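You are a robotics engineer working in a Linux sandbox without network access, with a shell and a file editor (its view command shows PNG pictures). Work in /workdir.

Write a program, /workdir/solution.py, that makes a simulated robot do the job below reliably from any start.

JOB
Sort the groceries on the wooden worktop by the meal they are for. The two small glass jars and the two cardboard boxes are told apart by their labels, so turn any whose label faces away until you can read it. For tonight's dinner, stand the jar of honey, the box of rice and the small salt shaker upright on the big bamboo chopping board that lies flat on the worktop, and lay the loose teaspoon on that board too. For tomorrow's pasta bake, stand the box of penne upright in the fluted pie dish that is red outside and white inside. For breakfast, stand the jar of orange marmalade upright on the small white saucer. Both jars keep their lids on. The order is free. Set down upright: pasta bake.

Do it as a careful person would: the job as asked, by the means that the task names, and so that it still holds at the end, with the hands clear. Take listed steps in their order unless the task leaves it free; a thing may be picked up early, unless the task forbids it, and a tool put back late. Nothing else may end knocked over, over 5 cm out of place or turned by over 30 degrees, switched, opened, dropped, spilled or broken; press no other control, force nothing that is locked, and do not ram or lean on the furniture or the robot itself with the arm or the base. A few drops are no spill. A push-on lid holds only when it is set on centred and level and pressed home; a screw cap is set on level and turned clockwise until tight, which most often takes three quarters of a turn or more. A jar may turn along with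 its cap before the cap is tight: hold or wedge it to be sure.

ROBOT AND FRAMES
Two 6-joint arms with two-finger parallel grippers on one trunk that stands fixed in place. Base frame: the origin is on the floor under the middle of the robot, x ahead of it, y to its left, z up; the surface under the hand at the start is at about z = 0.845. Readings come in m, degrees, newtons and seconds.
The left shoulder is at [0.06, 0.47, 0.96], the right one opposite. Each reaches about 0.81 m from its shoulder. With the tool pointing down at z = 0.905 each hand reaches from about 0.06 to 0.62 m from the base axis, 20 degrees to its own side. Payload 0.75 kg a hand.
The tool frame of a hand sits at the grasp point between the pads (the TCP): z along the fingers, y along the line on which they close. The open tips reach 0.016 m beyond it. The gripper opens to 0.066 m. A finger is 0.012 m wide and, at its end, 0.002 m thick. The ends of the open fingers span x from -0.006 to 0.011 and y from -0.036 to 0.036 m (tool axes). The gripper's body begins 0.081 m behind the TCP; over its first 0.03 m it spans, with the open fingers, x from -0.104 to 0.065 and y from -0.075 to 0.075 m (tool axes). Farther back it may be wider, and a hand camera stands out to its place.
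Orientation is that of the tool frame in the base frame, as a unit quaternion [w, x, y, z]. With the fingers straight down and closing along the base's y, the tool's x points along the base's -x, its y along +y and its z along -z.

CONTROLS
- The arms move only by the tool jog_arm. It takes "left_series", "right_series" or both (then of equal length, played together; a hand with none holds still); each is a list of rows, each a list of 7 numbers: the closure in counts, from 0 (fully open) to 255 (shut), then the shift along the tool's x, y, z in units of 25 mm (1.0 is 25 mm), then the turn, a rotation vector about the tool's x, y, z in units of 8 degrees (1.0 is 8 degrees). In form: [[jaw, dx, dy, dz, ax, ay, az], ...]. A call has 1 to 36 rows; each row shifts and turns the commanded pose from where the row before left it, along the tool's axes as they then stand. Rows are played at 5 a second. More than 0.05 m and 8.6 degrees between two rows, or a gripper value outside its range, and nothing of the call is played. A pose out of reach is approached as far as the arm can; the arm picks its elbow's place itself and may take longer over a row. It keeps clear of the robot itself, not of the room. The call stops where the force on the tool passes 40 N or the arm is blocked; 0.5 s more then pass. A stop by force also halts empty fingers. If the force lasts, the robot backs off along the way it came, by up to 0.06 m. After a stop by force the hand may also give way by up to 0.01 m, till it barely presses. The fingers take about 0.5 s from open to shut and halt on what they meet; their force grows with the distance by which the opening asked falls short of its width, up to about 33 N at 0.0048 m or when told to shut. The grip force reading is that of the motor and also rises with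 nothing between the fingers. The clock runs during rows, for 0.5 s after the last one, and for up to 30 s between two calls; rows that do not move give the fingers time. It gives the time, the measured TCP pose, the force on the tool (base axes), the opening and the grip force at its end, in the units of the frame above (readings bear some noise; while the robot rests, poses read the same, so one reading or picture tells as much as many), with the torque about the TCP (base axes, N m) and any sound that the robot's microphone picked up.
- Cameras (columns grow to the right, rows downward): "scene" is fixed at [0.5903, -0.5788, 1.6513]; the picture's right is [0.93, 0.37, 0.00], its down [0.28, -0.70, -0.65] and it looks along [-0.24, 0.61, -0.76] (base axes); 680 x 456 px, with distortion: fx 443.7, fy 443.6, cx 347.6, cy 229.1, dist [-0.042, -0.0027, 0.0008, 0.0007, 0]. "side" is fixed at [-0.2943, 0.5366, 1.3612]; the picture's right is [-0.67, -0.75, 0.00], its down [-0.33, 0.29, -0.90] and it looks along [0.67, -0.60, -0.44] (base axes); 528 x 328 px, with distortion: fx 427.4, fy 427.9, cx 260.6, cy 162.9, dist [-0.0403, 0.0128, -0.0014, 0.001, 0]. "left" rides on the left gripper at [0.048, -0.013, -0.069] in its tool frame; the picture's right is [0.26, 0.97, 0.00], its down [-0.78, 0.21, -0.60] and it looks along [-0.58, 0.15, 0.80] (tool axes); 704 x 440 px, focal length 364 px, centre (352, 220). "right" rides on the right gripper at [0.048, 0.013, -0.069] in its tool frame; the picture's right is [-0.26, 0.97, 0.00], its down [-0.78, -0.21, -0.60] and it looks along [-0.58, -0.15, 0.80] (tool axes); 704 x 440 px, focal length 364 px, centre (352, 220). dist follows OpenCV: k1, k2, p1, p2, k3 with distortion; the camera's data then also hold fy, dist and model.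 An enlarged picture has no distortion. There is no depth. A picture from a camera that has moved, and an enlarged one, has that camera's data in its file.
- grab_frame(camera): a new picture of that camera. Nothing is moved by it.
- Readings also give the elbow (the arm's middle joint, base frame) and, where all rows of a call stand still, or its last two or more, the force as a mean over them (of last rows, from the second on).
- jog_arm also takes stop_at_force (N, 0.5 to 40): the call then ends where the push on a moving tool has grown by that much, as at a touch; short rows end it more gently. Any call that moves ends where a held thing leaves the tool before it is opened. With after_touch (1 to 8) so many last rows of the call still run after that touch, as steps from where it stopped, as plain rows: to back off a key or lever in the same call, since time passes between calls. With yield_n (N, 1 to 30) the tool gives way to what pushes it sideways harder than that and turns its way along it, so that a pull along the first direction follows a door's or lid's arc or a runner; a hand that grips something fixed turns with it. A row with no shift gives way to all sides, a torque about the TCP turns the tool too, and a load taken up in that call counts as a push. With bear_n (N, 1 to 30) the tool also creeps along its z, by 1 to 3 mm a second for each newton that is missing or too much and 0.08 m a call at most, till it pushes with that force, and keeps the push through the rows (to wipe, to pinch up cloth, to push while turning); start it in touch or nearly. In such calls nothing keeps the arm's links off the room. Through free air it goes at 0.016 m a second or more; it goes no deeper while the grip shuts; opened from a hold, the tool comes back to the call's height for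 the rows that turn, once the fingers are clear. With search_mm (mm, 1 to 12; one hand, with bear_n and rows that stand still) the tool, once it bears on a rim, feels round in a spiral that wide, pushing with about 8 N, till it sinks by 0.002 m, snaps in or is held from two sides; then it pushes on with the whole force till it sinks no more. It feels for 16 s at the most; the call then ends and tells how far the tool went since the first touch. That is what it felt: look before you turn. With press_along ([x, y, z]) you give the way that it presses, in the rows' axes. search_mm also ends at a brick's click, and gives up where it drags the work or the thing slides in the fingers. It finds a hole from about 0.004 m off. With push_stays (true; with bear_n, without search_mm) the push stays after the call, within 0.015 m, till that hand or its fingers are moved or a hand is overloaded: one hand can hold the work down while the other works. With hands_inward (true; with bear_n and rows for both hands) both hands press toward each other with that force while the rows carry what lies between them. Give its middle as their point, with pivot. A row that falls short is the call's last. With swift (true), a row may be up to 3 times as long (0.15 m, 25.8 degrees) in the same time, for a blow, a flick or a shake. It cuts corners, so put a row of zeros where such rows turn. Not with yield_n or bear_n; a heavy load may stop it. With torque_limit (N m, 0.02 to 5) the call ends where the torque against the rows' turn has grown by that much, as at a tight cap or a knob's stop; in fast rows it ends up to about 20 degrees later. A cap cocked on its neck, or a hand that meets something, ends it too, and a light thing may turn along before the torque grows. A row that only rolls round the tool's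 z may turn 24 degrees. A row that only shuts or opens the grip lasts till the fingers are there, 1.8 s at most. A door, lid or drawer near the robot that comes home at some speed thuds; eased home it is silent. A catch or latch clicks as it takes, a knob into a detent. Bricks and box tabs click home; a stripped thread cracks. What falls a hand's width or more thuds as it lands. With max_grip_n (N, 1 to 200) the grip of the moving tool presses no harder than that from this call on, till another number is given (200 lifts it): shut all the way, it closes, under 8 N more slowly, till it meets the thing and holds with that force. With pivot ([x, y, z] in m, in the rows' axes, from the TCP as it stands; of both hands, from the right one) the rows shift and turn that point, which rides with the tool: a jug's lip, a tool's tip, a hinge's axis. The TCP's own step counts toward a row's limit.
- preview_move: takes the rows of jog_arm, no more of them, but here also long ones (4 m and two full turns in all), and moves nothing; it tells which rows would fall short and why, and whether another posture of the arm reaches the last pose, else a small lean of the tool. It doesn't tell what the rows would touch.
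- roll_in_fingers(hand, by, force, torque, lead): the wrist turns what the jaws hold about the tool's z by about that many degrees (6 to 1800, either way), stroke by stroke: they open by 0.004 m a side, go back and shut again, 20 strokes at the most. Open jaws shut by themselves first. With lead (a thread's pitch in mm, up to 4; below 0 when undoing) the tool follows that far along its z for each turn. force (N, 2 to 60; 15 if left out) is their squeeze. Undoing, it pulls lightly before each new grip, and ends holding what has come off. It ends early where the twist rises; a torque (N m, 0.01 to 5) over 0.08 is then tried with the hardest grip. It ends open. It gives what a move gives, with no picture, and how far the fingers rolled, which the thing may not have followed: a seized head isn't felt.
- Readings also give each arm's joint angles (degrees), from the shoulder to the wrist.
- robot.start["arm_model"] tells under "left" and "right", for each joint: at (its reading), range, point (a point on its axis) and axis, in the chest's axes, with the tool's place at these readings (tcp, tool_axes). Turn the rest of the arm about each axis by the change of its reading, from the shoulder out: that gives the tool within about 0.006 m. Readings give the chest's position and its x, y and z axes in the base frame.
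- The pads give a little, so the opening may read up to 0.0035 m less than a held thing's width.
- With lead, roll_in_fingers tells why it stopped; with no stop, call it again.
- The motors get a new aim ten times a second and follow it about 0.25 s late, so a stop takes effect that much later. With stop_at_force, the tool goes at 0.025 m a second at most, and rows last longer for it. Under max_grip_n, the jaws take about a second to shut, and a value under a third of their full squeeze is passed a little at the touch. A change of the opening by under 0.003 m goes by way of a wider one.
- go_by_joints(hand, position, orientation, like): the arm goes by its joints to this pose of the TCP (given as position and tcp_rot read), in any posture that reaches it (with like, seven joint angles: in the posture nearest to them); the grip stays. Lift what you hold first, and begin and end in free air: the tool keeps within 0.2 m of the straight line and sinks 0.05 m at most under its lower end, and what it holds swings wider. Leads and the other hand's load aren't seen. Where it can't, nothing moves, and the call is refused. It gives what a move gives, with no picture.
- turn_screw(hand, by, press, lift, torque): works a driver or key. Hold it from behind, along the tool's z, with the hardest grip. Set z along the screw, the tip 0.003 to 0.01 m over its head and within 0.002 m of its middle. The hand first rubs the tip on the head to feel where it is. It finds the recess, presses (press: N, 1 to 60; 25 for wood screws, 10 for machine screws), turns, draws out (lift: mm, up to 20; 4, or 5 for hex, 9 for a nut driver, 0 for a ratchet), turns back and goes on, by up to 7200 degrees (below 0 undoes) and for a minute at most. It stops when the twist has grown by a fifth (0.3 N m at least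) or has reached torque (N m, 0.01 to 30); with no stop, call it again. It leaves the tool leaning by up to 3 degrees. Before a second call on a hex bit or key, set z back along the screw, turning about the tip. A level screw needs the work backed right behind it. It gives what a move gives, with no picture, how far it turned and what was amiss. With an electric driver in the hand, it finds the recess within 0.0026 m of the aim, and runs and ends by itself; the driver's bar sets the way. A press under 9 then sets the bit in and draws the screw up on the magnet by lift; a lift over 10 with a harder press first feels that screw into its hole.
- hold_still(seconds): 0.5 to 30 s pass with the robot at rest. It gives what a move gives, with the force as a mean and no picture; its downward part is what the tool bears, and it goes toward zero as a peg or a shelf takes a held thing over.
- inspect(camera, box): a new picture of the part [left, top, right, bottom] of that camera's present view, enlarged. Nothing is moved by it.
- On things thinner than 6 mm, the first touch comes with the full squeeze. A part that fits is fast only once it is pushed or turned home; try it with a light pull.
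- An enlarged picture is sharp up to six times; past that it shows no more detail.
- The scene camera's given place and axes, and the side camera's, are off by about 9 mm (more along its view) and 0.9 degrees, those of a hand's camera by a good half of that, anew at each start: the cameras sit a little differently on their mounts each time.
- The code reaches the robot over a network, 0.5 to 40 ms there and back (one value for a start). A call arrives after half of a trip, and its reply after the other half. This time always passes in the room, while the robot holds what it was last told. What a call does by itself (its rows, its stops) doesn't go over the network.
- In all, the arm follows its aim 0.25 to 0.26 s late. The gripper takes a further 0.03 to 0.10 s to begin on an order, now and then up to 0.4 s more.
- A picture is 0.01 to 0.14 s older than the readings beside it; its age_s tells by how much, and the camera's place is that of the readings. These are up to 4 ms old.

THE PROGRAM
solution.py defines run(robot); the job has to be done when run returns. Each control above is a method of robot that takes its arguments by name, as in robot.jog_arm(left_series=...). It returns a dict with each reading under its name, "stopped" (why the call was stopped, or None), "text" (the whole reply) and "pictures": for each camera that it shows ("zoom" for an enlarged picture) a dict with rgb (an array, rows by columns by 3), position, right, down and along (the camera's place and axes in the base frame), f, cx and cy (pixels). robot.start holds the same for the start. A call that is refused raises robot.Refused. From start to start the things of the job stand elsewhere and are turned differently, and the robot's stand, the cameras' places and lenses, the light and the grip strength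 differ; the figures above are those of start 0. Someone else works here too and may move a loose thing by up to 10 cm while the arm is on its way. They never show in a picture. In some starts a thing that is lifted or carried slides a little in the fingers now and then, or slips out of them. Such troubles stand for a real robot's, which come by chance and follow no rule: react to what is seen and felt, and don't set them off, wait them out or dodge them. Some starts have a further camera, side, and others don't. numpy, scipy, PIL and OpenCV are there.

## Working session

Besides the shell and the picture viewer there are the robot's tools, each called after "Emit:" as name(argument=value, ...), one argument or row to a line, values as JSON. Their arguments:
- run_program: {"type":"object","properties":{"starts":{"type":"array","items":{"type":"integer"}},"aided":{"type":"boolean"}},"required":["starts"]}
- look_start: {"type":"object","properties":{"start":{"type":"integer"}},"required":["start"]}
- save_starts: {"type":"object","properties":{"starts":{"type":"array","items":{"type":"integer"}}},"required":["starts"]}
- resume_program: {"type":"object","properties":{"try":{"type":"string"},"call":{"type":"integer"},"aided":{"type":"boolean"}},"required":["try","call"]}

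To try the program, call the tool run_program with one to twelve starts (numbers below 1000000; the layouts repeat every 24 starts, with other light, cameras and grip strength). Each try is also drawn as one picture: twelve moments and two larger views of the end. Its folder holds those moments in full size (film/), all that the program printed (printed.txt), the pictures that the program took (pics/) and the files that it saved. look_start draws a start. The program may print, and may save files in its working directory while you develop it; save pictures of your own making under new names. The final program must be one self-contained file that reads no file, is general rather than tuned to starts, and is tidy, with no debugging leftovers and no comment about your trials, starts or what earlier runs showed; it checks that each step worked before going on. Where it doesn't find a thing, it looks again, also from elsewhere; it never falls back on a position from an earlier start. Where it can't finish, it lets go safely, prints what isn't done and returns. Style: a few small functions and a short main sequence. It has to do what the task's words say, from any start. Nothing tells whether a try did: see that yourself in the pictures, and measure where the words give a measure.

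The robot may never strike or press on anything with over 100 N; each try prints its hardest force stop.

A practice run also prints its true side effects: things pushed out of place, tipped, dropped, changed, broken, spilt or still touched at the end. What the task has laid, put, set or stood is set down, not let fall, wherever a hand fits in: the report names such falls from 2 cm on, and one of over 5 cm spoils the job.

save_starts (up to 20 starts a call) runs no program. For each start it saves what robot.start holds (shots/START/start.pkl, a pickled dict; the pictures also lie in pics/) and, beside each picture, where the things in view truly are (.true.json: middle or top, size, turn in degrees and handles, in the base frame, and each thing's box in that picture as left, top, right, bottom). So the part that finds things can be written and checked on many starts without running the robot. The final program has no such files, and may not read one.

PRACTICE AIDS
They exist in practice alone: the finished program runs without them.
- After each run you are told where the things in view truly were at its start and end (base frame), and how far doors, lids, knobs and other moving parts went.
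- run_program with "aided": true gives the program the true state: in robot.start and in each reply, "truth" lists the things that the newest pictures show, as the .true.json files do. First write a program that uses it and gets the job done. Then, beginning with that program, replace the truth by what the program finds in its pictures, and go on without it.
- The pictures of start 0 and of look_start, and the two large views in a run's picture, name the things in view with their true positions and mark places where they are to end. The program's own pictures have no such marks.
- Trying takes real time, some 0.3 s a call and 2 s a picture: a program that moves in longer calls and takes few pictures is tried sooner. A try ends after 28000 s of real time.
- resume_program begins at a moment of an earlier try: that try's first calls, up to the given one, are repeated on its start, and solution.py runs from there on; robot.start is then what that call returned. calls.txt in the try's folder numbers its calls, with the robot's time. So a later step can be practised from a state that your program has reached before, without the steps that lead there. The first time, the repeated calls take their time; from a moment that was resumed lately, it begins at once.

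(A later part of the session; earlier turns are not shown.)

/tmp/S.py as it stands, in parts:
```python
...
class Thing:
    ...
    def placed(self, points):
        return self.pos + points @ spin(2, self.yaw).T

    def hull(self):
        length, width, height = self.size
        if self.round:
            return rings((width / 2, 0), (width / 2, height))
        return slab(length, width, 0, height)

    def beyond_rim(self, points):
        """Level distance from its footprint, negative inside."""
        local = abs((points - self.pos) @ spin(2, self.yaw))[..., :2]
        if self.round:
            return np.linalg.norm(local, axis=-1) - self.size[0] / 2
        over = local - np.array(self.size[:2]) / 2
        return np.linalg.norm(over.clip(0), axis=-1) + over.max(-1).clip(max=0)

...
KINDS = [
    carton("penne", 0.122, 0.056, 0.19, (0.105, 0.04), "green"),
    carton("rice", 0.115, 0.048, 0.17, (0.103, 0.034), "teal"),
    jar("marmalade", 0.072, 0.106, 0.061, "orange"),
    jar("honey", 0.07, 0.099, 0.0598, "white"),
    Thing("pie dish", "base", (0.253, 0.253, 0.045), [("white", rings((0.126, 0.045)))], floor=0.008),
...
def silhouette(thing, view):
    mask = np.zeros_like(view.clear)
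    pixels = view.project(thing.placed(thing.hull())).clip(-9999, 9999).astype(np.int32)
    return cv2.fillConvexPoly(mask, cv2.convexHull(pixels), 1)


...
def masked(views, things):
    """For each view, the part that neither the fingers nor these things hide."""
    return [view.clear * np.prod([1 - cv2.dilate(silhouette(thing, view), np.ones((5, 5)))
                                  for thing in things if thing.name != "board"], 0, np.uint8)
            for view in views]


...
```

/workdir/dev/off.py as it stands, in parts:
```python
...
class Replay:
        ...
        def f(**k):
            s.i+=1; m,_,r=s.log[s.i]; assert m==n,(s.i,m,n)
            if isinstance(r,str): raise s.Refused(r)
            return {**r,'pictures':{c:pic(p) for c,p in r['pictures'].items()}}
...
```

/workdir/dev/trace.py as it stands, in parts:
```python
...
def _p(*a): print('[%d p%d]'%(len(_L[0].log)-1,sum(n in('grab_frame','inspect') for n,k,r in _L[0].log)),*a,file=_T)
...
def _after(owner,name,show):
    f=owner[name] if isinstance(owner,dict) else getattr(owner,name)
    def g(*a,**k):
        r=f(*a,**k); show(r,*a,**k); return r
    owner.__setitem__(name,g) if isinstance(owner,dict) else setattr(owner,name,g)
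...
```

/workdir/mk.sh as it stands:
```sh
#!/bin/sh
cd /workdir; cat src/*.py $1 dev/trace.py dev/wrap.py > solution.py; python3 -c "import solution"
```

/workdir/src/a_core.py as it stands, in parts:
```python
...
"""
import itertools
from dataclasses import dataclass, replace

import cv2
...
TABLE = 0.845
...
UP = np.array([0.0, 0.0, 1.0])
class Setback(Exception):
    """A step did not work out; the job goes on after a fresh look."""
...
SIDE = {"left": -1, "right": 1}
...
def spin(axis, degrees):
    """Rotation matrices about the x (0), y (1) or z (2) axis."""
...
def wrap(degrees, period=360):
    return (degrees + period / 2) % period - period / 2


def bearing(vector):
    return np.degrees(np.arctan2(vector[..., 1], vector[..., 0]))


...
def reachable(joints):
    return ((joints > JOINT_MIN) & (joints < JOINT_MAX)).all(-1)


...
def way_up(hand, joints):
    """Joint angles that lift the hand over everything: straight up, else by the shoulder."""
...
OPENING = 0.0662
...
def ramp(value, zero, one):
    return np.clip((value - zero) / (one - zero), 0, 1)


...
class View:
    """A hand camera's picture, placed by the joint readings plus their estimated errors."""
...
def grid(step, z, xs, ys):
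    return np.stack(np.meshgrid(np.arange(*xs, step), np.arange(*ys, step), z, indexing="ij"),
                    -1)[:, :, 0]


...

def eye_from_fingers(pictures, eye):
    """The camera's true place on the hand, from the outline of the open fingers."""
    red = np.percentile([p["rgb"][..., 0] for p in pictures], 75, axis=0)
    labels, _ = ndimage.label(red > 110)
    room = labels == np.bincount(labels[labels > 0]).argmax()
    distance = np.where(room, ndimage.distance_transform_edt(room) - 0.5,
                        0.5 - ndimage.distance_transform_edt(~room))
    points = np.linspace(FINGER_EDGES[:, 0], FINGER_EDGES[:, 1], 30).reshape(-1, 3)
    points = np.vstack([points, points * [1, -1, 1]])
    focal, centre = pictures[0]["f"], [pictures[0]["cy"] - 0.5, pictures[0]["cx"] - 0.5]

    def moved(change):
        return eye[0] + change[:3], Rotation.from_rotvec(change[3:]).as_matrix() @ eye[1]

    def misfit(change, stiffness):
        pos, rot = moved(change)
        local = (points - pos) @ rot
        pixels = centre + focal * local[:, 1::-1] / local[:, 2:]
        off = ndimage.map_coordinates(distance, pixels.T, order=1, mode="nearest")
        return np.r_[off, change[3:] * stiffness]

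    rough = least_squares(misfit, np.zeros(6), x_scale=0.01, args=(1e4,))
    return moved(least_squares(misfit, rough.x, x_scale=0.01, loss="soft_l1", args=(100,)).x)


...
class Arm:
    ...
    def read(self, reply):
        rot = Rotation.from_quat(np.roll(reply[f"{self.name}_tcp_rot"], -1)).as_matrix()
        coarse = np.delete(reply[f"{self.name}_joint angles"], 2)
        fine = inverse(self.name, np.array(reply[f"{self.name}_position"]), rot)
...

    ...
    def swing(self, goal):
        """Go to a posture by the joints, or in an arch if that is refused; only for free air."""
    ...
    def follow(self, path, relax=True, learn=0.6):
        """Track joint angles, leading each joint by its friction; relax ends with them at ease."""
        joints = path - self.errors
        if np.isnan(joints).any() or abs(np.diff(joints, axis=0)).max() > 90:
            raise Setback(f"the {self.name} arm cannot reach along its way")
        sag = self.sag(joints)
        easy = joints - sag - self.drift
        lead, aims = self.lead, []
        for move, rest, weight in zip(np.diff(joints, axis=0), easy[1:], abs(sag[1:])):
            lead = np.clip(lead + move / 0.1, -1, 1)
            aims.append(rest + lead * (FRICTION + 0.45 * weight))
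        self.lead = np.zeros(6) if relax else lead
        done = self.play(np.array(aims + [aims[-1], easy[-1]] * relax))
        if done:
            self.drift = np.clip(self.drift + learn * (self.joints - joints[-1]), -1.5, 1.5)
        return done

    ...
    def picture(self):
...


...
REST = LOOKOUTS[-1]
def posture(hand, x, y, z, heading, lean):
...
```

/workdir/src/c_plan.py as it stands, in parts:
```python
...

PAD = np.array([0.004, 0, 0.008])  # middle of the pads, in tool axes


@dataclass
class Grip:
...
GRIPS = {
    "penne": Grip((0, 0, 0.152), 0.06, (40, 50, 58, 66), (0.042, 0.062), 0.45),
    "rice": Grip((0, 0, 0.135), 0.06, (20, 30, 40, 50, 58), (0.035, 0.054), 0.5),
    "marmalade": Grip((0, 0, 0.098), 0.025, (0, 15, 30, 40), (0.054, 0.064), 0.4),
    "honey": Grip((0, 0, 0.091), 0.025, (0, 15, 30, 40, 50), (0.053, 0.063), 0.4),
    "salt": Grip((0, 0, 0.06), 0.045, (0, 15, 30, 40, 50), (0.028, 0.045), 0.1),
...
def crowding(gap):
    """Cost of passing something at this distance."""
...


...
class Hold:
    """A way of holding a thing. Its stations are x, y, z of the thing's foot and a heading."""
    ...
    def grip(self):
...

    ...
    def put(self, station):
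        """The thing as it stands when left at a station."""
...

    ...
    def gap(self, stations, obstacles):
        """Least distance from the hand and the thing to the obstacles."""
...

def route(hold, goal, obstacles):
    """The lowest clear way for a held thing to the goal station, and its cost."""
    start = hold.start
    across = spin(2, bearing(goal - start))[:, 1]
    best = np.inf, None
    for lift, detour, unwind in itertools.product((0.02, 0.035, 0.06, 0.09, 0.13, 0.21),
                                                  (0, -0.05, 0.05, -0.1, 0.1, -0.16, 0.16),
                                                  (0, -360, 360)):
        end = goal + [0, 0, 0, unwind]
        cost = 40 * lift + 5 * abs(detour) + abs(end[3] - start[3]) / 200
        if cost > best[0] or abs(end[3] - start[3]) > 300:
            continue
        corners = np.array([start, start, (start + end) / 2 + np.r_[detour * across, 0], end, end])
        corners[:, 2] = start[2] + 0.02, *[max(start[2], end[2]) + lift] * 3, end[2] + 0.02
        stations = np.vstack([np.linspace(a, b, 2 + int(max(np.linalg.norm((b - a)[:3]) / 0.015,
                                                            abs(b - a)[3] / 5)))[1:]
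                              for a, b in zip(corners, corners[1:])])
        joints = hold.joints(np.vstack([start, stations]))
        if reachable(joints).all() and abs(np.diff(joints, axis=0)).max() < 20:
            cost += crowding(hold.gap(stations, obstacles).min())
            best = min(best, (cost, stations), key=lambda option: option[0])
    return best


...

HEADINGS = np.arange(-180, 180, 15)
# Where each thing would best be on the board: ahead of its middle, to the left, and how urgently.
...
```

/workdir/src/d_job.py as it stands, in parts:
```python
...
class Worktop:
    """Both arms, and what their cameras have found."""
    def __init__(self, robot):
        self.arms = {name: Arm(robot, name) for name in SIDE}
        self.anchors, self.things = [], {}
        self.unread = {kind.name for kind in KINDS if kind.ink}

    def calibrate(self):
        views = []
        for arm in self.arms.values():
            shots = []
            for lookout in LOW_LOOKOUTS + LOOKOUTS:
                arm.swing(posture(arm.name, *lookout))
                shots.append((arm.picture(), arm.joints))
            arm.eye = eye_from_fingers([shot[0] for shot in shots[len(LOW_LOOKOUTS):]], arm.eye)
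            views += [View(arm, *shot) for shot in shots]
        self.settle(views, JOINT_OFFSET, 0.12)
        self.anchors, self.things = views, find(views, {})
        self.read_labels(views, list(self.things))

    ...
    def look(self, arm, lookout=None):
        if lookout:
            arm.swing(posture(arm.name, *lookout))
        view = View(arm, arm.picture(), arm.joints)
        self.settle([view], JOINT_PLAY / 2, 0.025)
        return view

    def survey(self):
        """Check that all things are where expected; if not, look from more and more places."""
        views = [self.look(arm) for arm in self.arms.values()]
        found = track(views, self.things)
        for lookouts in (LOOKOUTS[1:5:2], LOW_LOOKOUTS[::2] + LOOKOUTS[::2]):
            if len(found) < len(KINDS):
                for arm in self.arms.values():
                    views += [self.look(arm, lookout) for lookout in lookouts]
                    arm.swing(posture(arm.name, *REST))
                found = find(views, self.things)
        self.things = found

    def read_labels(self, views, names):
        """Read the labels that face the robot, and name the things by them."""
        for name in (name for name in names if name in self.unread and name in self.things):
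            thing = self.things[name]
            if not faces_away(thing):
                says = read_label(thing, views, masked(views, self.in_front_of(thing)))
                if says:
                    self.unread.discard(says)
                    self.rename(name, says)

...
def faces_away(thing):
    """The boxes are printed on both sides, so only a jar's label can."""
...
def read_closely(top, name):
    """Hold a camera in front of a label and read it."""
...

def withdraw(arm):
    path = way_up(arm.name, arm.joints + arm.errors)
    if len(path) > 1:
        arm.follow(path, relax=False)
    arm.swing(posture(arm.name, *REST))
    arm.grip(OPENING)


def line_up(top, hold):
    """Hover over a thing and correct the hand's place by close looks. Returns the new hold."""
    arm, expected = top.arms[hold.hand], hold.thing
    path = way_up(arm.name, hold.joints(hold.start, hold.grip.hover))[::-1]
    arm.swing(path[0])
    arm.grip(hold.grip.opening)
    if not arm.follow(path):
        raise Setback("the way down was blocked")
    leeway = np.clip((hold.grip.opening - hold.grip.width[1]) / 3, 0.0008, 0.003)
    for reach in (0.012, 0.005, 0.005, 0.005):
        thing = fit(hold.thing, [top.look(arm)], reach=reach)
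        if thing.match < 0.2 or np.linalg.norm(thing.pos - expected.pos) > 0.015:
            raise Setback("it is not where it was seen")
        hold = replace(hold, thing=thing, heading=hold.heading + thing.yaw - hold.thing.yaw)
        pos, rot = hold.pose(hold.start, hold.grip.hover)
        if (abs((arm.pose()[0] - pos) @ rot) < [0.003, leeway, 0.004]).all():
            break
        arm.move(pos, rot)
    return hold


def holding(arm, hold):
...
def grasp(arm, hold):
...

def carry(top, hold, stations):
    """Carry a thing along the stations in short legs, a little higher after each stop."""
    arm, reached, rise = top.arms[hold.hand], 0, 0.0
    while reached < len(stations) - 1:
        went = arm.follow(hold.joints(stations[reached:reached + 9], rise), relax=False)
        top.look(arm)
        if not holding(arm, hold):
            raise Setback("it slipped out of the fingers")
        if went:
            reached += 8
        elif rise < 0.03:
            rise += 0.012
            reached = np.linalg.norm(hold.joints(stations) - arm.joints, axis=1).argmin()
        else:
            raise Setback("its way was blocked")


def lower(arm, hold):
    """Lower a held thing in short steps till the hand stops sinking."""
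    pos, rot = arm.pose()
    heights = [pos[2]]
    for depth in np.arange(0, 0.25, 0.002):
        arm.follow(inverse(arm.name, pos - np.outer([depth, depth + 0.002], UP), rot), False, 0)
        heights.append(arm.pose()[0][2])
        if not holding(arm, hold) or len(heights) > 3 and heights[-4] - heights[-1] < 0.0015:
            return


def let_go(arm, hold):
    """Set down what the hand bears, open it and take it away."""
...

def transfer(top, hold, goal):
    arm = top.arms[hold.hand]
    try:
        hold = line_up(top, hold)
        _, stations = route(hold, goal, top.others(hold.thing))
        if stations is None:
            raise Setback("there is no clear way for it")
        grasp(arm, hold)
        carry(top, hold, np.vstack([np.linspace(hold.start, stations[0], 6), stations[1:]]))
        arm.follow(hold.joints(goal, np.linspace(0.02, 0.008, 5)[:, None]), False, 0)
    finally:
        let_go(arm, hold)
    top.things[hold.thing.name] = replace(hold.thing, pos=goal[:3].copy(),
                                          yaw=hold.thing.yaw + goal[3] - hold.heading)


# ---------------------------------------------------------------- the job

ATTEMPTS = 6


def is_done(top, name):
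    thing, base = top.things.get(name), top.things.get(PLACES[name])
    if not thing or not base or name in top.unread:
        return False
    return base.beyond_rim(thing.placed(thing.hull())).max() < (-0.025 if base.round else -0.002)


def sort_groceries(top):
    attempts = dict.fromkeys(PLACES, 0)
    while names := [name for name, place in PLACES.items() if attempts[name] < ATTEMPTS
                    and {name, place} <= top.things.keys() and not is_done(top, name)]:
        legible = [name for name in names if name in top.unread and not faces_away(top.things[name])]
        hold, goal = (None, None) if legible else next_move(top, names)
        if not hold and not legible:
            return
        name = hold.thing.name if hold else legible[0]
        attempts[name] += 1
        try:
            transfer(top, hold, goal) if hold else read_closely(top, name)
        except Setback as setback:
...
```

```bash
cd /workdir && python3 - <<'E'
p='/workdir/src/c_plan.py'; s=open(p).read()
a=s.index('def route('); b=s.index('HEADINGS =')
s=s[:a]+'''def legs(corners, step=0.022):
    """Stations along the straight lines from corner to corner."""
    return np.vstack([corners[0]] + [
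        np.linspace(a, b, 2 + int(max(np.linalg.norm((b - a)[:3]) / step, abs(b - a)[3] / 7)))[1:]
        for a, b in zip(corners, corners[1:])])


def route(hold, goal, obstacles):
    """Cost and corners of the lowest clear way from over a held thing's place to over the goal."""
    start = hold.start
    across = spin(2, bearing(goal - start))[:, 1]
    best = np.inf, None
    for lift, detour, unwind in itertools.product((0.02, 0.035, 0.06, 0.09, 0.13, 0.21),
                                                  (0, -0.05, 0.05, -0.1, 0.1, -0.16, 0.16),
                                                  (0, -360, 360)):
        end = goal + [0, 0, 0, unwind]
        cost = 60 * lift + 5 * abs(detour) + abs(end[3] - start[3]) / 200
        if cost > best[0] or abs(end[3] - start[3]) > 300:
            continue
        corners = np.array([start, (start + end) / 2 + np.r_[detour * across, 0], end])
        corners[:, 2] = max(start[2], end[2]) + lift
        stations = legs([start + 0.02 * RISE, *corners, end + 0.02 * RISE])
        joints = hold.joints(np.vstack([start, stations]))
        if reachable(joints).all() and abs(np.diff(joints, axis=0)).max() < 25:
            cost += crowding(hold.gap(stations, obstacles).min())
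            best = min(best, (cost, corners), key=lambda option: option[0])
    return best


def plan(thing, goals, things):
    """Cost, hold and station of the best move of a thing to one of the goals."""
    others = [other for other in things.values() if other is not thing]

    def around(place):
        return [other for other in others if not (other.floor and other.beyond_rim(place) < 0)]

    headings = HEADINGS if thing.round else thing.yaw + np.array([0, 180, -6, 6, 174, 186])
    skew = 0 if thing.round else abs(wrap(headings - thing.yaw, 180)) / 2
    options = []
    for hand, lean in itertools.product(SIDE, GRIPS[thing.name].leans):
        holds = [Hold(hand, thing, wrap(heading), lean) for heading in headings]
        takes = skew + np.array([hold.cost(hold.start[None], around(thing.pos))[0] for hold in holds])
        for i in np.argsort(takes)[:min(12, np.sum(takes < 100))]:
            stations, costs = goals(holds[i], things)
            if len(stations):
                twist = holds[i].joints(stations)[:, 5] - holds[i].joints(holds[i].start)[5]
                costs += holds[i].cost(stations, around(stations[0, :3])) + takes[i] + abs(lean) / 40
                ranks = np.argsort(costs + 10 * ramp(abs(twist), 90, 300) ** 2 + abs(twist) / 300)
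                options += [(costs[k], holds[i], stations[k]) for k in ranks[:3] if costs[k] < 100]
    best = np.inf, None, None
    for cost, hold, goal in sorted(options, key=lambda option: option[0])[:60]:
        if cost + 1.2 < best[0]:
            cost += route(hold, goal, others)[0]
            best = min(best, (cost, hold, goal), key=lambda option: option[0])
    return best


PLACES = {"penne": "pie dish", "rice": "board", "marmalade": "saucer", "honey": "board",
          "teaspoon": "board", "salt": "board"}
# Where each thing would best be on the board: ahead of its middle, to the left, and how urgently.
BOARD_SPOTS = {"rice": (0.06, 0, 100), "honey": (-0.045, 0.058, 100),
               "teaspoon": (-0.122, -0.045, 20), "salt": (-0.085, -0.065, 10)}
BOARD_HOLES = np.array([[-0.147, 0.088, 0], [0.147, -0.088, 0]])  # whichever way round it lies


def spread_out(places, headings=HEADINGS):
    return np.array([[*place, heading] for place in places for heading in headings])


def into_middle(hold, things):
    """Goal stations in the middle of a round base, and their costs."""
    base = things[PLACES[hold.thing.name]]
    return spread_out([base.pos + base.floor * UP]), 0


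def onto_board(hold, things):
    """Goals that are well on the board and clear of its hole."""
    board, (*spot, urgency) = things["board"], BOARD_SPOTS[hold.thing.name]
    lengthwise, liked = replace(board, yaw=wrap(board.yaw, 180)), np.r_[spot, board.floor]
    shifts = grid(0.02, 0, (-0.16, 0.101), (-0.14, 0.141)).reshape(-1, 3)
    stations = spread_out(lengthwise.placed(liked + shifts))
    foot = hold.foot(stations)
    margin = -board.beyond_rim(foot).max(-1)
    hole = np.linalg.norm((foot[:, :, None] - board.placed(BOARD_HOLES))[..., :2], axis=-1)
    keep = (margin > 0.014) & (hole.min((1, 2)) > 0.03) & reachable(hold.joints(stations))
    astray = np.linalg.norm(stations[:, :3] - lengthwise.placed(liked), axis=1)
    return stations[keep], (urgency * astray + 2 * ramp(margin, 0.025, 0.014))[keep]


def halfway(hold, things):
    """Goals on the bare worktop, from where the thing can be taken in another way."""
    places = grid(0.03, TABLE, (0.28, 0.44), (-0.21, 0.22)).reshape(-1, 3)
    bare = np.min([thing.beyond_rim(places) for thing in things.values()], 0) > 0.03
    stations = spread_out(places[bare])
    liked = 0.34, things[PLACES[hold.thing.name]].pos[1] / 2
    return stations, 30 * np.linalg.norm(stations[:, :2] - liked, axis=1)


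def toward_robot(thing):
    return bearing([-0.2, 0, 0] - thing.pos)


def label_forward(hold, _):
    """Goals that leave a jar where it is, with its label toward the robot."""
    askew = np.arange(-30, 31, 15)
    headings = wrap(hold.heading + toward_robot(hold.thing) - hold.thing.yaw + askew)
    return spread_out([hold.thing.pos], headings), abs(askew) / 30


def next_move(things, names, unread):
    """The easiest move, with a liking for the earlier names; a move halfway is the last resort."""
    moves = [(name, label_forward if name in unread else
              onto_board if PLACES[name] == "board" else into_middle) for name in names]
    best = np.inf, None, None
    for rank, (name, goals) in enumerate(moves + [(name, halfway) for name in names]):
        if 12 * rank < best[0] and not (best[1] and goals is halfway):
            cost, hold, goal = plan(things[name], goals, things)
            best = min(best, (cost + 12 * rank, hold, goal), key=lambda option: option[0])
    return best[1:]
'''
s=s.replace('''  # middle of the pads, in tool axes
''','''  # middle of the pads, in tool axes
HEADINGS = np.arange(-180, 180, 15.0)
RISE = np.r_[UP, 0]
''')
open(p,'w').write(s)

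p='/workdir/src/a_core.py'; s=open(p).read()
s=s.replace('''            raise Setback(f"the {self.name} arm cannot reach along its way")
''','''            return False
''')
open(p,'w').write(s)

p='/workdir/src/d_job.py'; s=open(p).read()
s=s.replace('''        self.anchors, self.things = [], {}
        self.unread = {kind.name for kind in KINDS if kind.ink}
''','''        self.anchors, self.latest, self.things = [], {}, {}
        self.unread, self.set_down = {kind.name for kind in KINDS if kind.ink}, set()
''')
s=s.replace('''            views += [View(arm, *shot) for shot in shots]
''','''            views += [View(arm, *shot) for shot in shots]
            self.latest[arm] = views[-1]
''')
s=s.replace('''        view = View(arm, arm.picture(), arm.joints)
''','''        self.latest[arm] = view = View(arm, arm.picture(), arm.joints)
''')
s=s.replace('''                    views += [self.look(arm, lookout) for lookout in lookouts]
                    arm.swing(posture(arm.name, *REST))
''','''                    views += [self.look(arm, lookout) for lookout in lookouts]
                    self.look(arm, REST)
''')
s=s.replace('''    def read_labels(''','''    def disturbed(self, hold, station):
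        """Whether the idle hand sees that another thing was moved since it last looked."""
        before, = (view for arm, view in self.latest.items() if arm.name != hold.hand)
        mask, = masked([before], [hold.thing, hold.put(station)])
        now = before.arm.picture()["rgb"]
        return any(likeness(before.rgb, now, mask * silhouette(thing, before)) < 0.5
                   for thing in self.others(hold.thing))

    def read_labels(''')
a=s.index('def withdraw'); b=s.index('def line_up')
s=s[:a]+'''def withdraw(arm):
    for _ in range(3):
        path = way_up(arm.name, arm.joints + arm.errors)
        if len(path) < 2 or arm.follow(path, relax=False):
            break
    arm.swing(posture(arm.name, *REST))
    arm.grip(OPENING)


'''+s[b:]
a=s.index('def carry'); b=s.index('def lower')
s=s[:a]+'''def carry(arm, hold, stations):
    """Carry a thing on along the stations, a little higher after each stop. False if blocked."""
    for rise in (0, 0.012, 0.024):
        path = hold.joints(stations, rise)
        reached = np.linalg.norm(path[:-1] - arm.joints - arm.errors, axis=1).argmin()
        arrived = arm.follow(path[reached:], relax=False)
        if not holding(arm, hold):
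            raise Setback("it slipped out of the fingers")
        if arrived:
            return True
    return False


'''+s[b:]
a=s.index('def transfer')
s=s[:a]+'''def transfer(top, hold, goal):
    """Take a thing to the goal, or back again if the way or the place has changed."""
    arm, name = top.arms[hold.hand], hold.thing.name
    top.set_down.discard(name)
    try:
        hold = line_up(top, hold)
        _, corners = route(hold, goal, top.others(hold.thing))
        if corners is None or top.disturbed(hold, hold.start):
            raise Setback("its way is not as planned")
        grasp(arm, hold)
        if not carry(arm, hold, legs([hold.start, corners[0]], 0.007)):
            raise Setback("it could not be lifted")
        if not carry(arm, hold, legs(corners)) or top.disturbed(hold, corners[-1]):
            carry(arm, hold, legs(corners[::-1]))
            raise Setback("its way or its place is not as planned")
        top.look(arm)
        carry(arm, hold, legs([corners[-1], np.r_[goal[:3] + 0.012 * UP, corners[-1, 3]]], 0.004))
    finally:
        let_go(arm, hold)
    top.things[name] = hold.put(goal)
    top.set_down.add(name)


# ---------------------------------------------------------------- the job

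ATTEMPTS = 8


def is_done(top, name):
    thing, base = top.things.get(name), top.things.get(PLACES[name])
    if not thing or not base or name in top.unread or name not in top.set_down:
        return False
    return base.beyond_rim(thing.placed(thing.hull())).max() < (-0.025 if base.round else -0.002)


def undone(top):
    return [name for name in PLACES if not is_done(top, name)]


def step(top, names):
    """Read one label or move one thing. Returns its name, or None if nothing can be done."""
    legible = [name for name in names if name in top.unread and not faces_away(top.things[name])]
    hold, goal = (None, None) if legible else next_move(top.things, names, top.unread)
    name = legible[0] if legible else hold and hold.thing.name
    try:
        if legible:
            read_closely(top, name)
        elif hold:
            transfer(top, hold, goal)
    except Setback as setback:
        print(f"{name}: {setback}")
        del top.things[name]
    return name


def run(robot):
    top, attempts = Worktop(robot), Counter()
    for arm in top.arms.values():
        withdraw(arm)
    top.calibrate()
    while undone(top) and attempts[None] < 3:
        names = [name for name in undone(top)
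                 if attempts[name] < ATTEMPTS and {name, PLACES[name]} <= top.things.keys()]
        attempts[step(top, names)] += 1
        top.survey()
    left = [f"{name} on the {PLACES[name]}" for name in undone(top)]
    print("Not done: " + ", ".join(left) if left else "All sorted.")
'''
open(p,'w').write(s)
p='/workdir/src/a_core.py'; s=open(p).read()
s=s.replace("import itertools\n","import itertools\nfrom collections import Counter\n")
s=s.replace('''def eye_from_fingers''','''def likeness(before, now, mask):
    """How well two pictures agree in and around a mask, but for where a black arm has come in."""
    one, other = (cv2.GaussianBlur(np.float32(rgb) + 10, (0, 0), 1) for rgb in (before, now))
    hidden = (other.max(-1) < 90) & (other.max(-1) < 0.6 * one.max(-1))
    inside = ndimage.maximum_filter(mask, 5) > ndimage.maximum_filter(hidden, 13)
    one, other = (np.log(a / cv2.GaussianBlur(a, (0, 0), 2))[inside].ravel() for a in (one, other))
    return (one @ other + 0.1) / (np.linalg.norm(one) * np.linalg.norm(other) + 0.1)


def eye_from_fingers''')
open(p,'w').write(s)
p='/workdir/dev/trace.py'; s=open(p).read()
s+='''_LK=[]
_after(globals(),'likeness',lambda r,*a:_LK.append(r))
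def _sd(r,s,h,st):
    _p('DISTURBED' if r else 'calm',' '.join('%s %.2f'%(t.name[:5],v) for t,v in zip(s.others(h.thing),_LK))); _LK.clear()
    b,=(v for a,v in s.latest.items() if a.name!=h.hand)
    _L[0].log[-1][2].update(check=dict(hand=b.arm.name,q=b.joints,errors=b.errors,eye=b.arm.eye,width=b.width,things={n:(t.pos,t.yaw) for n,t in s.things.items()},held=[(t.name,t.pos,t.yaw) for t in (h.thing,h.put(st))],other=s.arms[h.hand].joints+s.arms[h.hand].errors))
_after(Worktop,'disturbed',_sd)
'''
open(p,'w').write(s)
E
cat > /tmp/calm.py <<'E'

_dist=Worktop.disturbed
def _like(*a,f=likeness): _LK.append(f(*a)); return 1
E
python3 - <<'E'
open('/tmp/calm.py','w').write('')
E
sed -i 's/mask \* silhouette(thing, before)) < 0.5/mask * silhouette(thing, before)) < -0.5/' src/d_job.py; ./mk.sh; cd dev; OMP_NUM_THREADS=1 python3 t9.py 6 11
```

```text
6 [0.69 0.17] p 9 r66 | r 9 l58 >-15 (1,2) | Tm 2 | m 3 r15 | h 7 l30 >0 (-8,5) | t 12 l-30 >-180 (-8,-6) | s 14 l40 >-45 (-14,-2) 14s
11 [0.59 0.07] p 6 r40 | r 10 l50 >-15 (3,2) | Tm 2 | m 3 r0 | h 6 l30 >-15 (-6,5) | t 14 l-30 >-180 (-8,-4) | s 5 l30 >15 (-12,1) 26s
```

Emit:
run_program(
  starts=[6,7,11,15,16,17],
  aided=true,
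)

```text
start 6: the program ran to its end; ended at 982 s after 673 calls; force stops 0; side effects: salt shaker tipped; picture: runs/015_start6/film.png
truly, at the start (base frame, m): honey jar middle [0.438, 0.147, 0.893], turned -29.0 degrees; bamboo chopping board middle [0.69, 0.17, 0.854], turned -90.0 degrees; fragrant rice box middle [0.411, 0.312, 0.93], turned 62.0 degrees; salt shaker middle [0.519, -0.001, 0.889], turned -2.0 degrees; teaspoon middle [0.36, 0.13, 0.852], turned -90.0 degrees; pasta box middle [0.52, -0.16, 0.94], turned -90.0 degrees; pie dish middle [0.691, -0.122, 0.867], turned 1.0 degrees; orange marmalade jar middle [0.386, -0.269, 0.896], turned 46.0 degrees; saucer middle [0.4, -0.05, 0.855], turned -90.0 degrees; lid middle [0.438, 0.147, 0.937], turned -29.0 degrees; lid middle [0.386, -0.269, 0.944], turned 46.0 degrees
truly, at the end (base frame, m): honey jar middle [0.607, 0.228, 0.911], turned -28.0 degrees; bamboo chopping board middle [0.69, 0.17, 0.854], turned -90.0 degrees; fragrant rice box middle [0.711, 0.187, 0.948], turned -16.0 degrees; salt shaker middle [0.55, 0.096, 0.884], turned 41.0 degrees; teaspoon middle [0.606, 0.105, 0.87], turned 1.0 degrees; pasta box middle [0.69, -0.12, 0.947], turned -135.0 degrees; pie dish middle [0.691, -0.122, 0.867], turned 1.0 degrees; orange marmalade jar middle [0.399, -0.049, 0.903], turned -114.0 degrees; saucer middle [0.4, -0.05, 0.855], turned -90.0 degrees; spray bottle trigger middle [0.615, -0.508, 1.07], turned to -0.0 degrees (shut 0.0, open 20.0)
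truly, parts that move: spray bottle trigger turns from 0 (shut) to 20 (open) degrees: -0 at the start, -0 to -0 on the way, -0 at the end; kitchen scale tare button slides from 0 (shut) to 2 (open) mm: -0 at the start, -0 to -0 on the way, -0 at the end; top drawer slides from 0 (shut) to 475 (open) mm: 0 at the start, 0 to 0 on the way, 0 at the end; left double base unit door turns from 0 (shut) to 108 (open) degrees: 0 at the start, 0 to 0 on the way, 0 at the end
teaspoon: it is not where it was seen
Not done: salt on the board
real s 1974 cpu 189

start 7: the program ran to its end; ended at 795 s after 533 calls; force stops 0; side effects: none; picture: runs/015_start7/film.png
truly, at the start (base frame, m): honey jar middle [0.349, 0.131, 0.893], turned 17.0 degrees; bamboo chopping board middle [0.59, 0.17, 0.854], turned -90.0 degrees; fragrant rice box middle [0.355, 0.351, 0.93], turned 155.0 degrees; salt shaker middle [0.248, 0.107, 0.889], turned 115.0 degrees; teaspoon middle [0.293, 0.261, 0.852], turned -9.0 degrees; pasta box middle [0.42, -0.16, 0.94], turned -90.0 degrees; pie dish middle [0.631, -0.113, 0.867], turned 179.0 degrees; orange marmalade jar middle [0.283, -0.23, 0.896], turned 158.0 degrees; saucer middle [0.294, -0.021, 0.855], turned -83.0 degrees; lid middle [0.349, 0.131, 0.937], turned 17.0 degrees; lid middle [0.283, -0.23, 0.944], turned 158.0 degrees; egg middle [0.3, 0.56, 0.866], turned -90.0 degrees
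truly, at the end (base frame, m): honey jar middle [0.546, 0.23, 0.911], turned -76.0 degrees; bamboo chopping board middle [0.59, 0.17, 0.854], turned -90.0 degrees; fragrant rice box middle [0.65, 0.168, 0.948], turned 134.0 degrees; salt shaker middle [0.505, 0.106, 0.907], turned 115.0 degrees; teaspoon middle [0.448, 0.144, 0.87], turned -92.0 degrees; pasta box middle [0.634, -0.113, 0.947], turned -121.0 degrees; pie dish middle [0.631, -0.113, 0.867], turned 179.0 degrees; orange marmalade jar middle [0.293, -0.019, 0.903], turned -107.0 degrees; saucer middle [0.294, -0.021, 0.855], turned -83.0 degrees; spray bottle trigger middle [0.515, -0.508, 1.07], turned to -0.0 degrees (shut 0.0, open 20.0); spray bottle middle [0.55, -0.52, 0.98], turned -20.0 degrees
truly, parts that move: spray bottle trigger turns from 0 (shut) to 20 (open) degrees: -0 at the start, -0 to -0 on the way, -0 at the end; top drawer slides from 0 (shut) to 475 (open) mm: 0 at the start, 0 to 0 on the way, 0 at the end; left double base unit door turns from 0 (shut) to 108 (open) degrees: 0 at the start, 0 to 0 on the way, 0 at the end
All sorted.
real s 1667 cpu 149

start 11: the program ran to its end; ended at 553 s after 387 calls; force stops 0; side effects: none; picture: runs/015_start11/film.png
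truly, at the start (base frame, m): honey jar middle [0.354, 0.072, 0.893], turned -81.0 degrees; bamboo chopping board middle [0.59, 0.07, 0.854], turned -90.0 degrees; fragrant rice box middle [0.359, 0.254, 0.93], turned 147.0 degrees; salt shaker middle [0.317, -0.032, 0.889], turned -113.0 degrees; teaspoon middle [0.235, 0.01, 0.852], turned 99.0 degrees; pasta box middle [0.42, -0.26, 0.94], turned -90.0 degrees; pie dish middle [0.621, -0.229, 0.867], turned -5.0 degrees; orange marmalade jar middle [0.273, -0.298, 0.896], turned 16.0 degrees; saucer middle [0.3, -0.15, 0.855], turned -90.0 degrees; lid middle [0.354, 0.072, 0.937], turned -81.0 degrees; lid middle [0.273, -0.298, 0.944], turned 16.0 degrees; egg middle [0.3, 0.46, 0.866], turned -90.0 degrees
truly, at the end (base frame, m): honey jar middle [0.523, 0.129, 0.911], turned -80.0 degrees; bamboo chopping board middle [0.59, 0.07, 0.854], turned -90.0 degrees; fragrant rice box middle [0.631, 0.087, 0.948], turned 164.0 degrees; salt shaker middle [0.47, 0.085, 0.907], turned -89.0 degrees; teaspoon middle [0.505, 0.021, 0.87], turned 179.0 degrees; pasta box middle [0.62, -0.223, 0.947], turned -135.0 degrees; pie dish middle [0.621, -0.229, 0.867], turned -5.0 degrees; orange marmalade jar middle [0.301, -0.145, 0.903], turned -128.0 degrees; saucer middle [0.3, -0.15, 0.855], turned -90.0 degrees; spray bottle trigger middle [0.515, -0.608, 1.07], turned to -0.0 degrees (shut 0.0, open 20.0); egg middle [0.3, 0.46, 0.866], turned -90.0 degrees
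truly, parts that move: spray bottle trigger turns from 0 (shut) to 20 (open) degrees: -0 at the start, -0 to -0 on the way, -0 at the end; kitchen scale tare button slides from 0 (shut) to 2 (open) mm: -0 at the start, -0 to -0 on the way, -0 at the end; top drawer slides from 0 (shut) to 475 (open) mm: 0 at the start, 0 to 0 on the way, 0 at the end; left double base unit door turns from 0 (shut) to 108 (open) degrees: 0 at the start, 0 to 0 on the way, 0 at the end
marmalade: it slipped out of the fingers
salt: it slipped out of the fingers
All sorted.
real s 1191 cpu 107

start 15: the program ran to its end; ended at 646 s after 451 calls; force stops 0; side effects: none; picture: runs/015_start15/film.png
truly, at the start (base frame, m): honey jar middle [0.41, 0.15, 0.893], turned -90.0 degrees; bamboo chopping board middle [0.64, 0.17, 0.854], turned -90.0 degrees; fragrant rice box middle [0.415, 0.339, 0.93], turned -97.0 degrees; salt shaker middle [0.407, 0.069, 0.889], turned 127.0 degrees; teaspoon middle [0.284, 0.167, 0.852], turned -78.0 degrees; pasta box middle [0.47, -0.16, 0.94], turned -90.0 degrees; pie dish middle [0.647, -0.104, 0.867], turned 177.0 degrees; orange marmalade jar middle [0.35, -0.264, 0.896], turned 102.0 degrees; saucer middle [0.35, -0.05, 0.855], turned -90.0 degrees; lid middle [0.41, 0.15, 0.937], turned -90.0 degrees; lid middle [0.35, -0.264, 0.944], turned 102.0 degrees
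truly, at the end (base frame, m): honey jar middle [0.595, 0.229, 0.911], turned -89.0 degrees; bamboo chopping board middle [0.64, 0.17, 0.854], turned -90.0 degrees; fragrant rice box middle [0.701, 0.165, 0.948], turned -30.0 degrees; salt shaker middle [0.579, 0.101, 0.907], turned 127.0 degrees; teaspoon middle [0.5, 0.143, 0.87], turned -90.0 degrees; pasta box middle [0.646, -0.099, 0.947], turned -120.0 degrees; pie dish middle [0.647, -0.104, 0.867], turned 177.0 degrees; orange marmalade jar middle [0.348, -0.05, 0.903], turned -118.0 degrees; saucer middle [0.35, -0.05, 0.855], turned -90.0 degrees; spray bottle trigger middle [0.565, -0.508, 1.07], turned to -0.0 degrees (shut 0.0, open 20.0)
truly, parts that move: spray bottle trigger turns from 0 (shut) to 20 (open) degrees: -0 at the start, -0 to -0 on the way, -0 at the end; kitchen scale tare button slides from 0 (shut) to 2 (open) mm: -0 at the start, -0 to -0 on the way, -0 at the end; top drawer slides from 0 (shut) to 475 (open) mm: 0 at the start, 0 to 0 on the way, 0 at the end; left double base unit door turns from 0 (shut) to 108 (open) degrees: 0 at the start, 0 to 0 on the way, 0 at the end
All sorted.
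real s 1306 cpu 123

start 16: the program ran to its end; ended at 357 s after 270 calls; force stops 0; side effects: none; picture: runs/015_start16/film.png
truly, at the start (base frame, m): honey jar middle [0.349, 0.156, 0.893], turned -39.0 degrees; bamboo chopping board middle [0.59, 0.17, 0.854], turned -90.0 degrees; fragrant rice box middle [0.35, 0.29, 0.93], turned -90.0 degrees; salt shaker middle [0.441, -0.021, 0.889], turned 153.0 degrees; teaspoon middle [0.295, 0.034, 0.852], turned -139.0 degrees; pasta box middle [0.42, -0.16, 0.94], turned -90.0 degrees; pie dish middle [0.61, -0.16, 0.867], turned -90.0 degrees; orange marmalade jar middle [0.309, -0.307, 0.896], turned -142.0 degrees; saucer middle [0.28, -0.135, 0.855], turned -111.0 degrees; lid middle [0.349, 0.156, 0.937], turned -39.0 degrees; lid middle [0.309, -0.307, 0.944], turned -142.0 degrees
truly, at the end (base frame, m): honey jar middle [0.543, 0.227, 0.911], turned -39.0 degrees; bamboo chopping board middle [0.59, 0.17, 0.854], turned -90.0 degrees; fragrant rice box middle [0.651, 0.167, 0.948], turned -44.0 degrees; salt shaker middle [0.526, 0.107, 0.907], turned 169.0 degrees; teaspoon middle [0.449, 0.144, 0.87], turned -90.0 degrees; pasta box middle [0.613, -0.158, 0.947], turned -136.0 degrees; pie dish middle [0.61, -0.16, 0.867], turned -90.0 degrees; orange marmalade jar middle [0.279, -0.137, 0.903], turned -127.0 degrees; saucer middle [0.28, -0.135, 0.855], turned -111.0 degrees; spray bottle trigger middle [0.515, -0.508, 1.07], turned to -0.0 degrees (shut 0.0, open 20.0); spray bottle middle [0.55, -0.52, 0.98], turned -20.0 degrees
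truly, parts that move: spray bottle trigger turns from 0 (shut) to 20 (open) degrees: -0 at the start, -0 to -0 on the way, -0 at the end; kitchen scale tare button slides from 0 (shut) to 2 (open) mm: -0 at the start, -0 to -0 on the way, -0 at the end; top drawer slides from 0 (shut) to 475 (open) mm: 0 at the start, 0 to 0 on the way, 0 at the end; left double base unit door turns from 0 (shut) to 108 (open) degrees: 0 at the start, 0 to 0 on the way, 0 at the end
All sorted.
real s 753 cpu 62

start 17: the program ran to its end; ended at 623 s after 414 calls; force stops 1, the hardest at 40 N; side effects: none; picture: runs/015_start17/film.png
truly, at the start (base frame, m): honey jar middle [0.396, 0.209, 0.893], turned -27.0 degrees; bamboo chopping board middle [0.64, 0.22, 0.854], turned -90.0 degrees; fragrant rice box middle [0.429, 0.434, 0.93], turned 82.0 degrees; salt shaker middle [0.474, 0.057, 0.889], turned 51.0 degrees; teaspoon middle [0.294, 0.189, 0.852], turned 92.0 degrees; pasta box middle [0.47, -0.11, 0.94], turned -90.0 degrees; pie dish middle [0.669, -0.087, 0.867], turned -85.0 degrees; orange marmalade jar middle [0.318, -0.135, 0.896], turned -80.0 degrees; saucer middle [0.35, 0.0, 0.855], turned -90.0 degrees; lid middle [0.396, 0.209, 0.937], turned -27.0 degrees; lid middle [0.318, -0.135, 0.944], turned -80.0 degrees; egg middle [0.35, 0.61, 0.866], turned -90.0 degrees
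truly, at the end (base frame, m): honey jar middle [0.596, 0.28, 0.911], turned -26.0 degrees; bamboo chopping board middle [0.64, 0.22, 0.854], turned -90.0 degrees; fragrant rice box middle [0.699, 0.219, 0.948], turned 151.0 degrees; salt shaker middle [0.517, 0.155, 0.907], turned 51.0 degrees; teaspoon middle [0.362, 0.14, 0.852], turned 88.0 degrees; pasta box middle [0.669, -0.085, 0.947], turned -134.0 degrees; pie dish middle [0.669, -0.087, 0.867], turned -85.0 degrees; orange marmalade jar middle [0.352, 0.002, 0.903], turned -80.0 degrees; saucer middle [0.35, 0.0, 0.855], turned -90.0 degrees; spray bottle trigger middle [0.566, -0.457, 1.07], turned to -0.0 degrees (shut 0.0, open 20.0)
truly, parts that move: spray bottle trigger turns from 0 (shut) to 20 (open) degrees: -0 at the start, -0 to -0 on the way, -0 at the end; top drawer slides from 0 (shut) to 475 (open) mm: 0 at the start, 0 to 0 on the way, 0 at the end; second drawer slides from 0 (shut) to 475 (open) mm: 0 at the start, 0 to 0 on the way, 0 at the end; left double base unit door turns from 0 (shut) to 108 (open) degrees: 0 at the start, 0 to 0 on the way, 0 at the end
teaspoon: it is not where it was seen
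Not done: teaspoon on the board
real s 1256 cpu 129
```

```bash
cd /workdir; grep -v "follow\|paint\|grip\|calm" runs/015_start6/trace.txt | sed -n '/PLAN teaspoon/,$p' | sed 's/penne 0.*sauce//' | cut -c1-170 | head -50; echo; sed -n '/PLAN salt/,$p' runs/015_start6/trace.txt | grep -v "TRACK\|FIND" | tail -28 | cut -c1-170
```

```text
[334 p88] PLAN teaspoon 10.3 ('left', -30, 91) [   0.604     0.1066    0.863  -180.    ]
[339 p89]   fit teasp 0.00 e(-106,17) shift [-21.2 -21.2   0. ] -17.4 errs [-0.22  0.05 -0.02 -0.03  1.66  1.22]
[339 p89] SETBACK it is not where it was seen
[348 p91] TRACK 2 rice 0.39 e(2,-2) | marma 0.48 e(-5,1) | honey 0.79 e(1,3) | pie d 0.77 e(-1,1) | sauce 0.83 e(-2,1) | salt 0.67 e(-4,1) | board 0.45 e(-4,2) MISSING ['
[366 p97] TRACK 6  0.81 e(-2,-0) | salt 0.64 e(-3,0) | board 0.45 e(-4,2) MISSING ['teaspoon']
[366 p97] FIND 6  0.81 e(-2,-0) | salt 0.64 e(-3,0) | board 0.45 e(-4,2) | teasp 0.71 e(-3,-1) MISSING []
[366 p97] PLAN teaspoon 15.2 ('left', -30, 103) [   0.604     0.1066    0.863  -180.    ]
[366 p97] PLAN salt 6.0 ('left', 40, -60) [  0.5409   0.1263   0.863  -45.    ]
[371 p98]   fit teasp 0.35 e(-2,-1) shift [ 1.2 -0.2  0. ] 2.4 errs [-0.22  0.02 -0.01 -0.12  1.54  1.25]
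[400 p103] TRACK 2 rice 0.34 e(3,-4) | marma 0.48 e(-5,0) | honey 0.78 e(1,2) | pie d 0.77 e(-1,1) | sauce 0.83 e(-2,0) | salt 0.65 e(-4,1) | board 0.45 e(-4,2) | teasp 0
[418 p109] TRACK 6  0.81 e(-2,-0) | salt 0.62 e(-3,0) | board 0.44 e(-4,2) | teasp 0.56 e(-2,1) MISSING []
[418 p109] FIND 6  0.81 e(-2,-0) | salt 0.62 e(-3,0) | board 0.44 e(-4,2) | teasp 0.56 e(-2,1) MISSING []
[418 p109] PLAN salt 13.7 ('left', 40, -60) [  0.5409   0.1463   0.863  -45.    ]
[422 p110]   fit salt 0.36 e(-2,2) shift [1.3 1.5 0. ] 0.0 errs [-0.24  0.06 -0.05 -0.12  1.52  1.36]
[445 p115] TRACK 2 rice 0.41 e(2,-3) | marma 0.48 e(-5,0) | honey 0.81 e(1,3) | pie d 0.77 e(-1,1) | sauce 0.83 e(-2,1) | board 0.40 e(-4,2) | teasp 0.51 e(-2,2) MISSING 
[463 p121] TRACK 6  0.80 e(-2,-0) | board 0.41 e(-4,2) | teasp 0.55 e(-2,2) MISSING ['salt']
[463 p121] FIND 6  0.80 e(-2,-0) | board 0.41 e(-4,2) | teasp 0.55 e(-2,2) MISSING ['salt']
[499 p133] TRACK 16  0.80 e(-3,0) | board 0.40 e(-4,1) | teasp 0.53 e(-2,2) MISSING ['salt']
[499 p133] FIND 16  0.80 e(-3,0) | board 0.40 e(-4,1) | teasp 0.53 e(-2,2) MISSING ['salt']
[503 p135] TRACK 2 rice 0.40 e(2,-3) | marma 0.48 e(-5,0) | honey 0.79 e(1,3) | pie d 0.77 e(-1,1) | sauce 0.83 e(-2,0) | board 0.39 e(-4,2) | teasp 0.51 e(-2,2) MISSING 
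[521 p141] TRACK 6  0.80 e(-3,0) | board 0.40 e(-4,2) | teasp 0.55 e(-2,2) MISSING ['salt']
[521 p141] FIND 6  0.80 e(-3,0) | board 0.40 e(-4,2) | teasp 0.55 e(-2,2) MISSING ['salt']
[557 p153] TRACK 16  0.80 e(-3,0) | board 0.40 e(-4,1) | teasp 0.53 e(-2,2) MISSING ['salt']
[557 p153] FIND 16  0.80 e(-3,0) | board 0.40 e(-4,1) | teasp 0.53 e(-2,2) MISSING ['salt']
[561 p155] TRACK 2 rice 0.39 e(3,-4) | marma 0.49 e(-5,-0) | honey 0.80 e(1,3) | pie d 0.77 e(-1,1) | sauce 0.83 e(-2,0) | board 0.39 e(-3,2) | teasp 0.50 e(-2,1) MISSING
[579 p161] TRACK 6  0.81 e(-2,-0) | board 0.40 e(-4,2) | teasp 0.54 e(-2,2) MISSING ['salt']
[579 p161] FIND 6  0.81 e(-2,-0) | board 0.40 e(-4,2) | teasp 0.54 e(-2,2) MISSING ['salt']
[615 p173] TRACK 16  0.80 e(-3,0) | board 0.40 e(-4,1) | teasp 0.52 e(-2,2) MISSING ['salt']
[615 p173] FIND 16  0.80 e(-3,0) | board 0.40 e(-4,1) | teasp 0.52 e(-2,2) MISSING ['salt']
[619 p175] TRACK 2 rice 0.39 e(2,-3) | marma 0.49 e(-5,1) | honey 0.79 e(1,3) | pie d 0.78 e(-1,1) | sauce 0.84 e(-2,0) | board 0.39 e(-4,2) | teasp 0.51 e(-2,2) MISSING 
[637 p181] TRACK 6  0.81 e(-2,-0) | board 0.41 e(-4,2) | teasp 0.55 e(-2,2) MISSING ['salt']
[637 p181] FIND 6  0.81 e(-2,-0) | board 0.41 e(-4,2) | teasp 0.55 e(-2,2) MISSING ['salt']
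[673 p193] TRACK 16  0.79 e(-3,0) | board 0.40 e(-4,1) | teasp 0.53 e(-2,2) MISSING ['salt']
[673 p193] FIND 16  0.79 e(-3,0) | board 0.40 e(-4,1) | teasp 0.53 e(-2,2) MISSING ['salt']

[387 p101]     follow 2  at [0.604 0.106 0.882] off [ 0.5  0.3 -0.9] dq [-0.1  0.1 -0.  -0.  -0.1 -0. ] F [ 9. -9.  6.] w 4.2
[388 p101]     follow 2  at [0.604 0.106 0.88 ] off [0.8 0.3 1.1] dq [-0.   0.  -0.2 -0.1  0.1  0.1] F [ 4. -5.  6.] w 4.2
[389 p101]     follow 2  at [0.604 0.106 0.878] off [1.3 0.1 3.3] dq [-0.  -0.1 -0.2 -0.2  0.   0.1] F [ 5. -4.  8.] w 4.2
[390 p101]     follow 2  at [0.604 0.106 0.876] off [ 2.5 -0.3  4.9] dq [-0.  -0.3 -0.1 -0.4 -0.4  0. ] F [ 17. -16.  13.] w 4.2
[391 p101]     follow 2  at [0.606 0.106 0.881] off [ 0.3 -0.1  0.3] dq [ 0.1 -0.   0.1 -0.3 -0.2  0.1] F [ 13. -11.   2.] w 4.2
[392 p101]     grip 0.035 w 35.2 [0.6059 0.1049 0.8819]
[393 p101]     follow 6  at [0.606 0.105 0.917] off [-1.2 -0.2 -4.6] dq [-0.   0.3  0.   0.4  0.1  0. ] F [-4.  4. -9.] w 35.2
[394 p101]     follow 10  at [0.58  0.125 1.166] off [-0.9 -0.3  4.9] dq [ 0.   0.2 -1.3  0.3  0.8 -0.5] F [ 4. -4. -4.] w 35.2
[396 p101]     grip 0.0662 w 65.6 [0.3425 0.451  1.3103]
[418 p109] PLAN salt 13.7 ('left', 40, -60) [  0.5409   0.1463   0.863  -45.    ]
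[419 p109]     grip 0.0662 w 65.6 [0.4864 0.031  1.1741]
[420 p109]     follow 9  at [0.512 0.007 0.954] off [-0.6  0.3  0.3] dq [-0.  -0.2  0.4  0.4 -0.2 -0.5] F [-9.  7. -4.] w 65.6
[422 p110]   fit salt 0.36 e(-2,2) shift [1.3 1.5 0. ] 0.0 errs [-0.24  0.06 -0.05 -0.12  1.52  1.36]
[424 p111] calm penne 0.76 rice 0.89 marma 0.80 honey 0.78 pie d 0.89 sauce 0.90 board 0.95 teasp 0.90
[425 p111]     follow 9  at [0.513 0.008 0.909] off [-1.5 -0.5 -0.6] dq [ 0.1  0.1 -0.4 -0.3  0.7  0.3] F [-14.  12.  -4.] w 65.6
[426 p111]     grip 0 w 35.2 [0.5128 0.0072 0.9091]
[427 p111]     follow 6  at [0.513 0.008 0.947] off [-0.4 -0.2 -2.6] dq [ 0.1  0.2 -0.1 -0.3  0.1  0.3] F [ -2.   2. -12.] w 32.2
[428 p111]     follow 19  at [0.535 0.152 0.947] off [ 0.2 -1.   3.5] dq [-0.  -0.2 -0.2  0.5  0.1 -0.3] F [-16.   9.  -1.] w 32.3
[430 p112] calm penne 0.73 rice 0.82 marma 0.77 honey 0.80 pie d 0.87 sauce 0.86 board 0.88 teasp 0.76
[433 p113]     follow 4  at [0.535 0.152 0.939] off [ 3.6 -2.4 10.3] dq [ 0.1 -0.5 -0.5  0.3 -0.8  0.5] F [ 9. -6. 13.] w 32.3
[434 p113]     follow 2  at [0.539 0.15  0.947] off [ 0.3 -0.2  1.9] dq [-0.  -0.2 -0.   0.2 -0.1 -0.1] F [ 5. -4. 11.] w 32.3
[435 p113]     follow 2  at [0.539 0.15  0.945] off [ 0.5 -0.6  3.8] dq [ 0.  -0.3 -0.   0.2 -0.2 -0.2] F [ 4. -4. 12.] w 32.3
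[436 p113]     follow 2  at [0.539 0.15  0.943] off [ 0.9 -0.6  5.5] dq [-0.  -0.5  0.1  0.4 -0.5 -0.2] F [ 6. -6. 13.] w 32.3
[437 p113]     follow 2  at [0.54  0.149 0.948] off [ 0.1 -0.2  0.2] dq [-0.   0.  -0.1  0.1  0.  -0.3] F [-2.  1. -3.] w 32.3
[438 p113]     grip 0.0662 w 66.1 [0.5393 0.1493 0.9483]
[439 p113]     follow 7  at [0.539 0.149 0.993] off [-0.6 -0.6 -0.6] dq [ 0.1 -0.   0.2  0.2 -0.2 -0.1] F [ -3.   1. -10.] w 66.1
[440 p113]     follow 8  at [0.539 0.149 1.168] off [ 0.8  0.9 -1.6] dq [-0.1 -0.1  0.4 -0.2 -0.3  0.1] F [-20.  12. -15.] w 66.1
[441 p113]     grip 0.0662 w 66.1 [0.3432 0.4516 1.3104]
```

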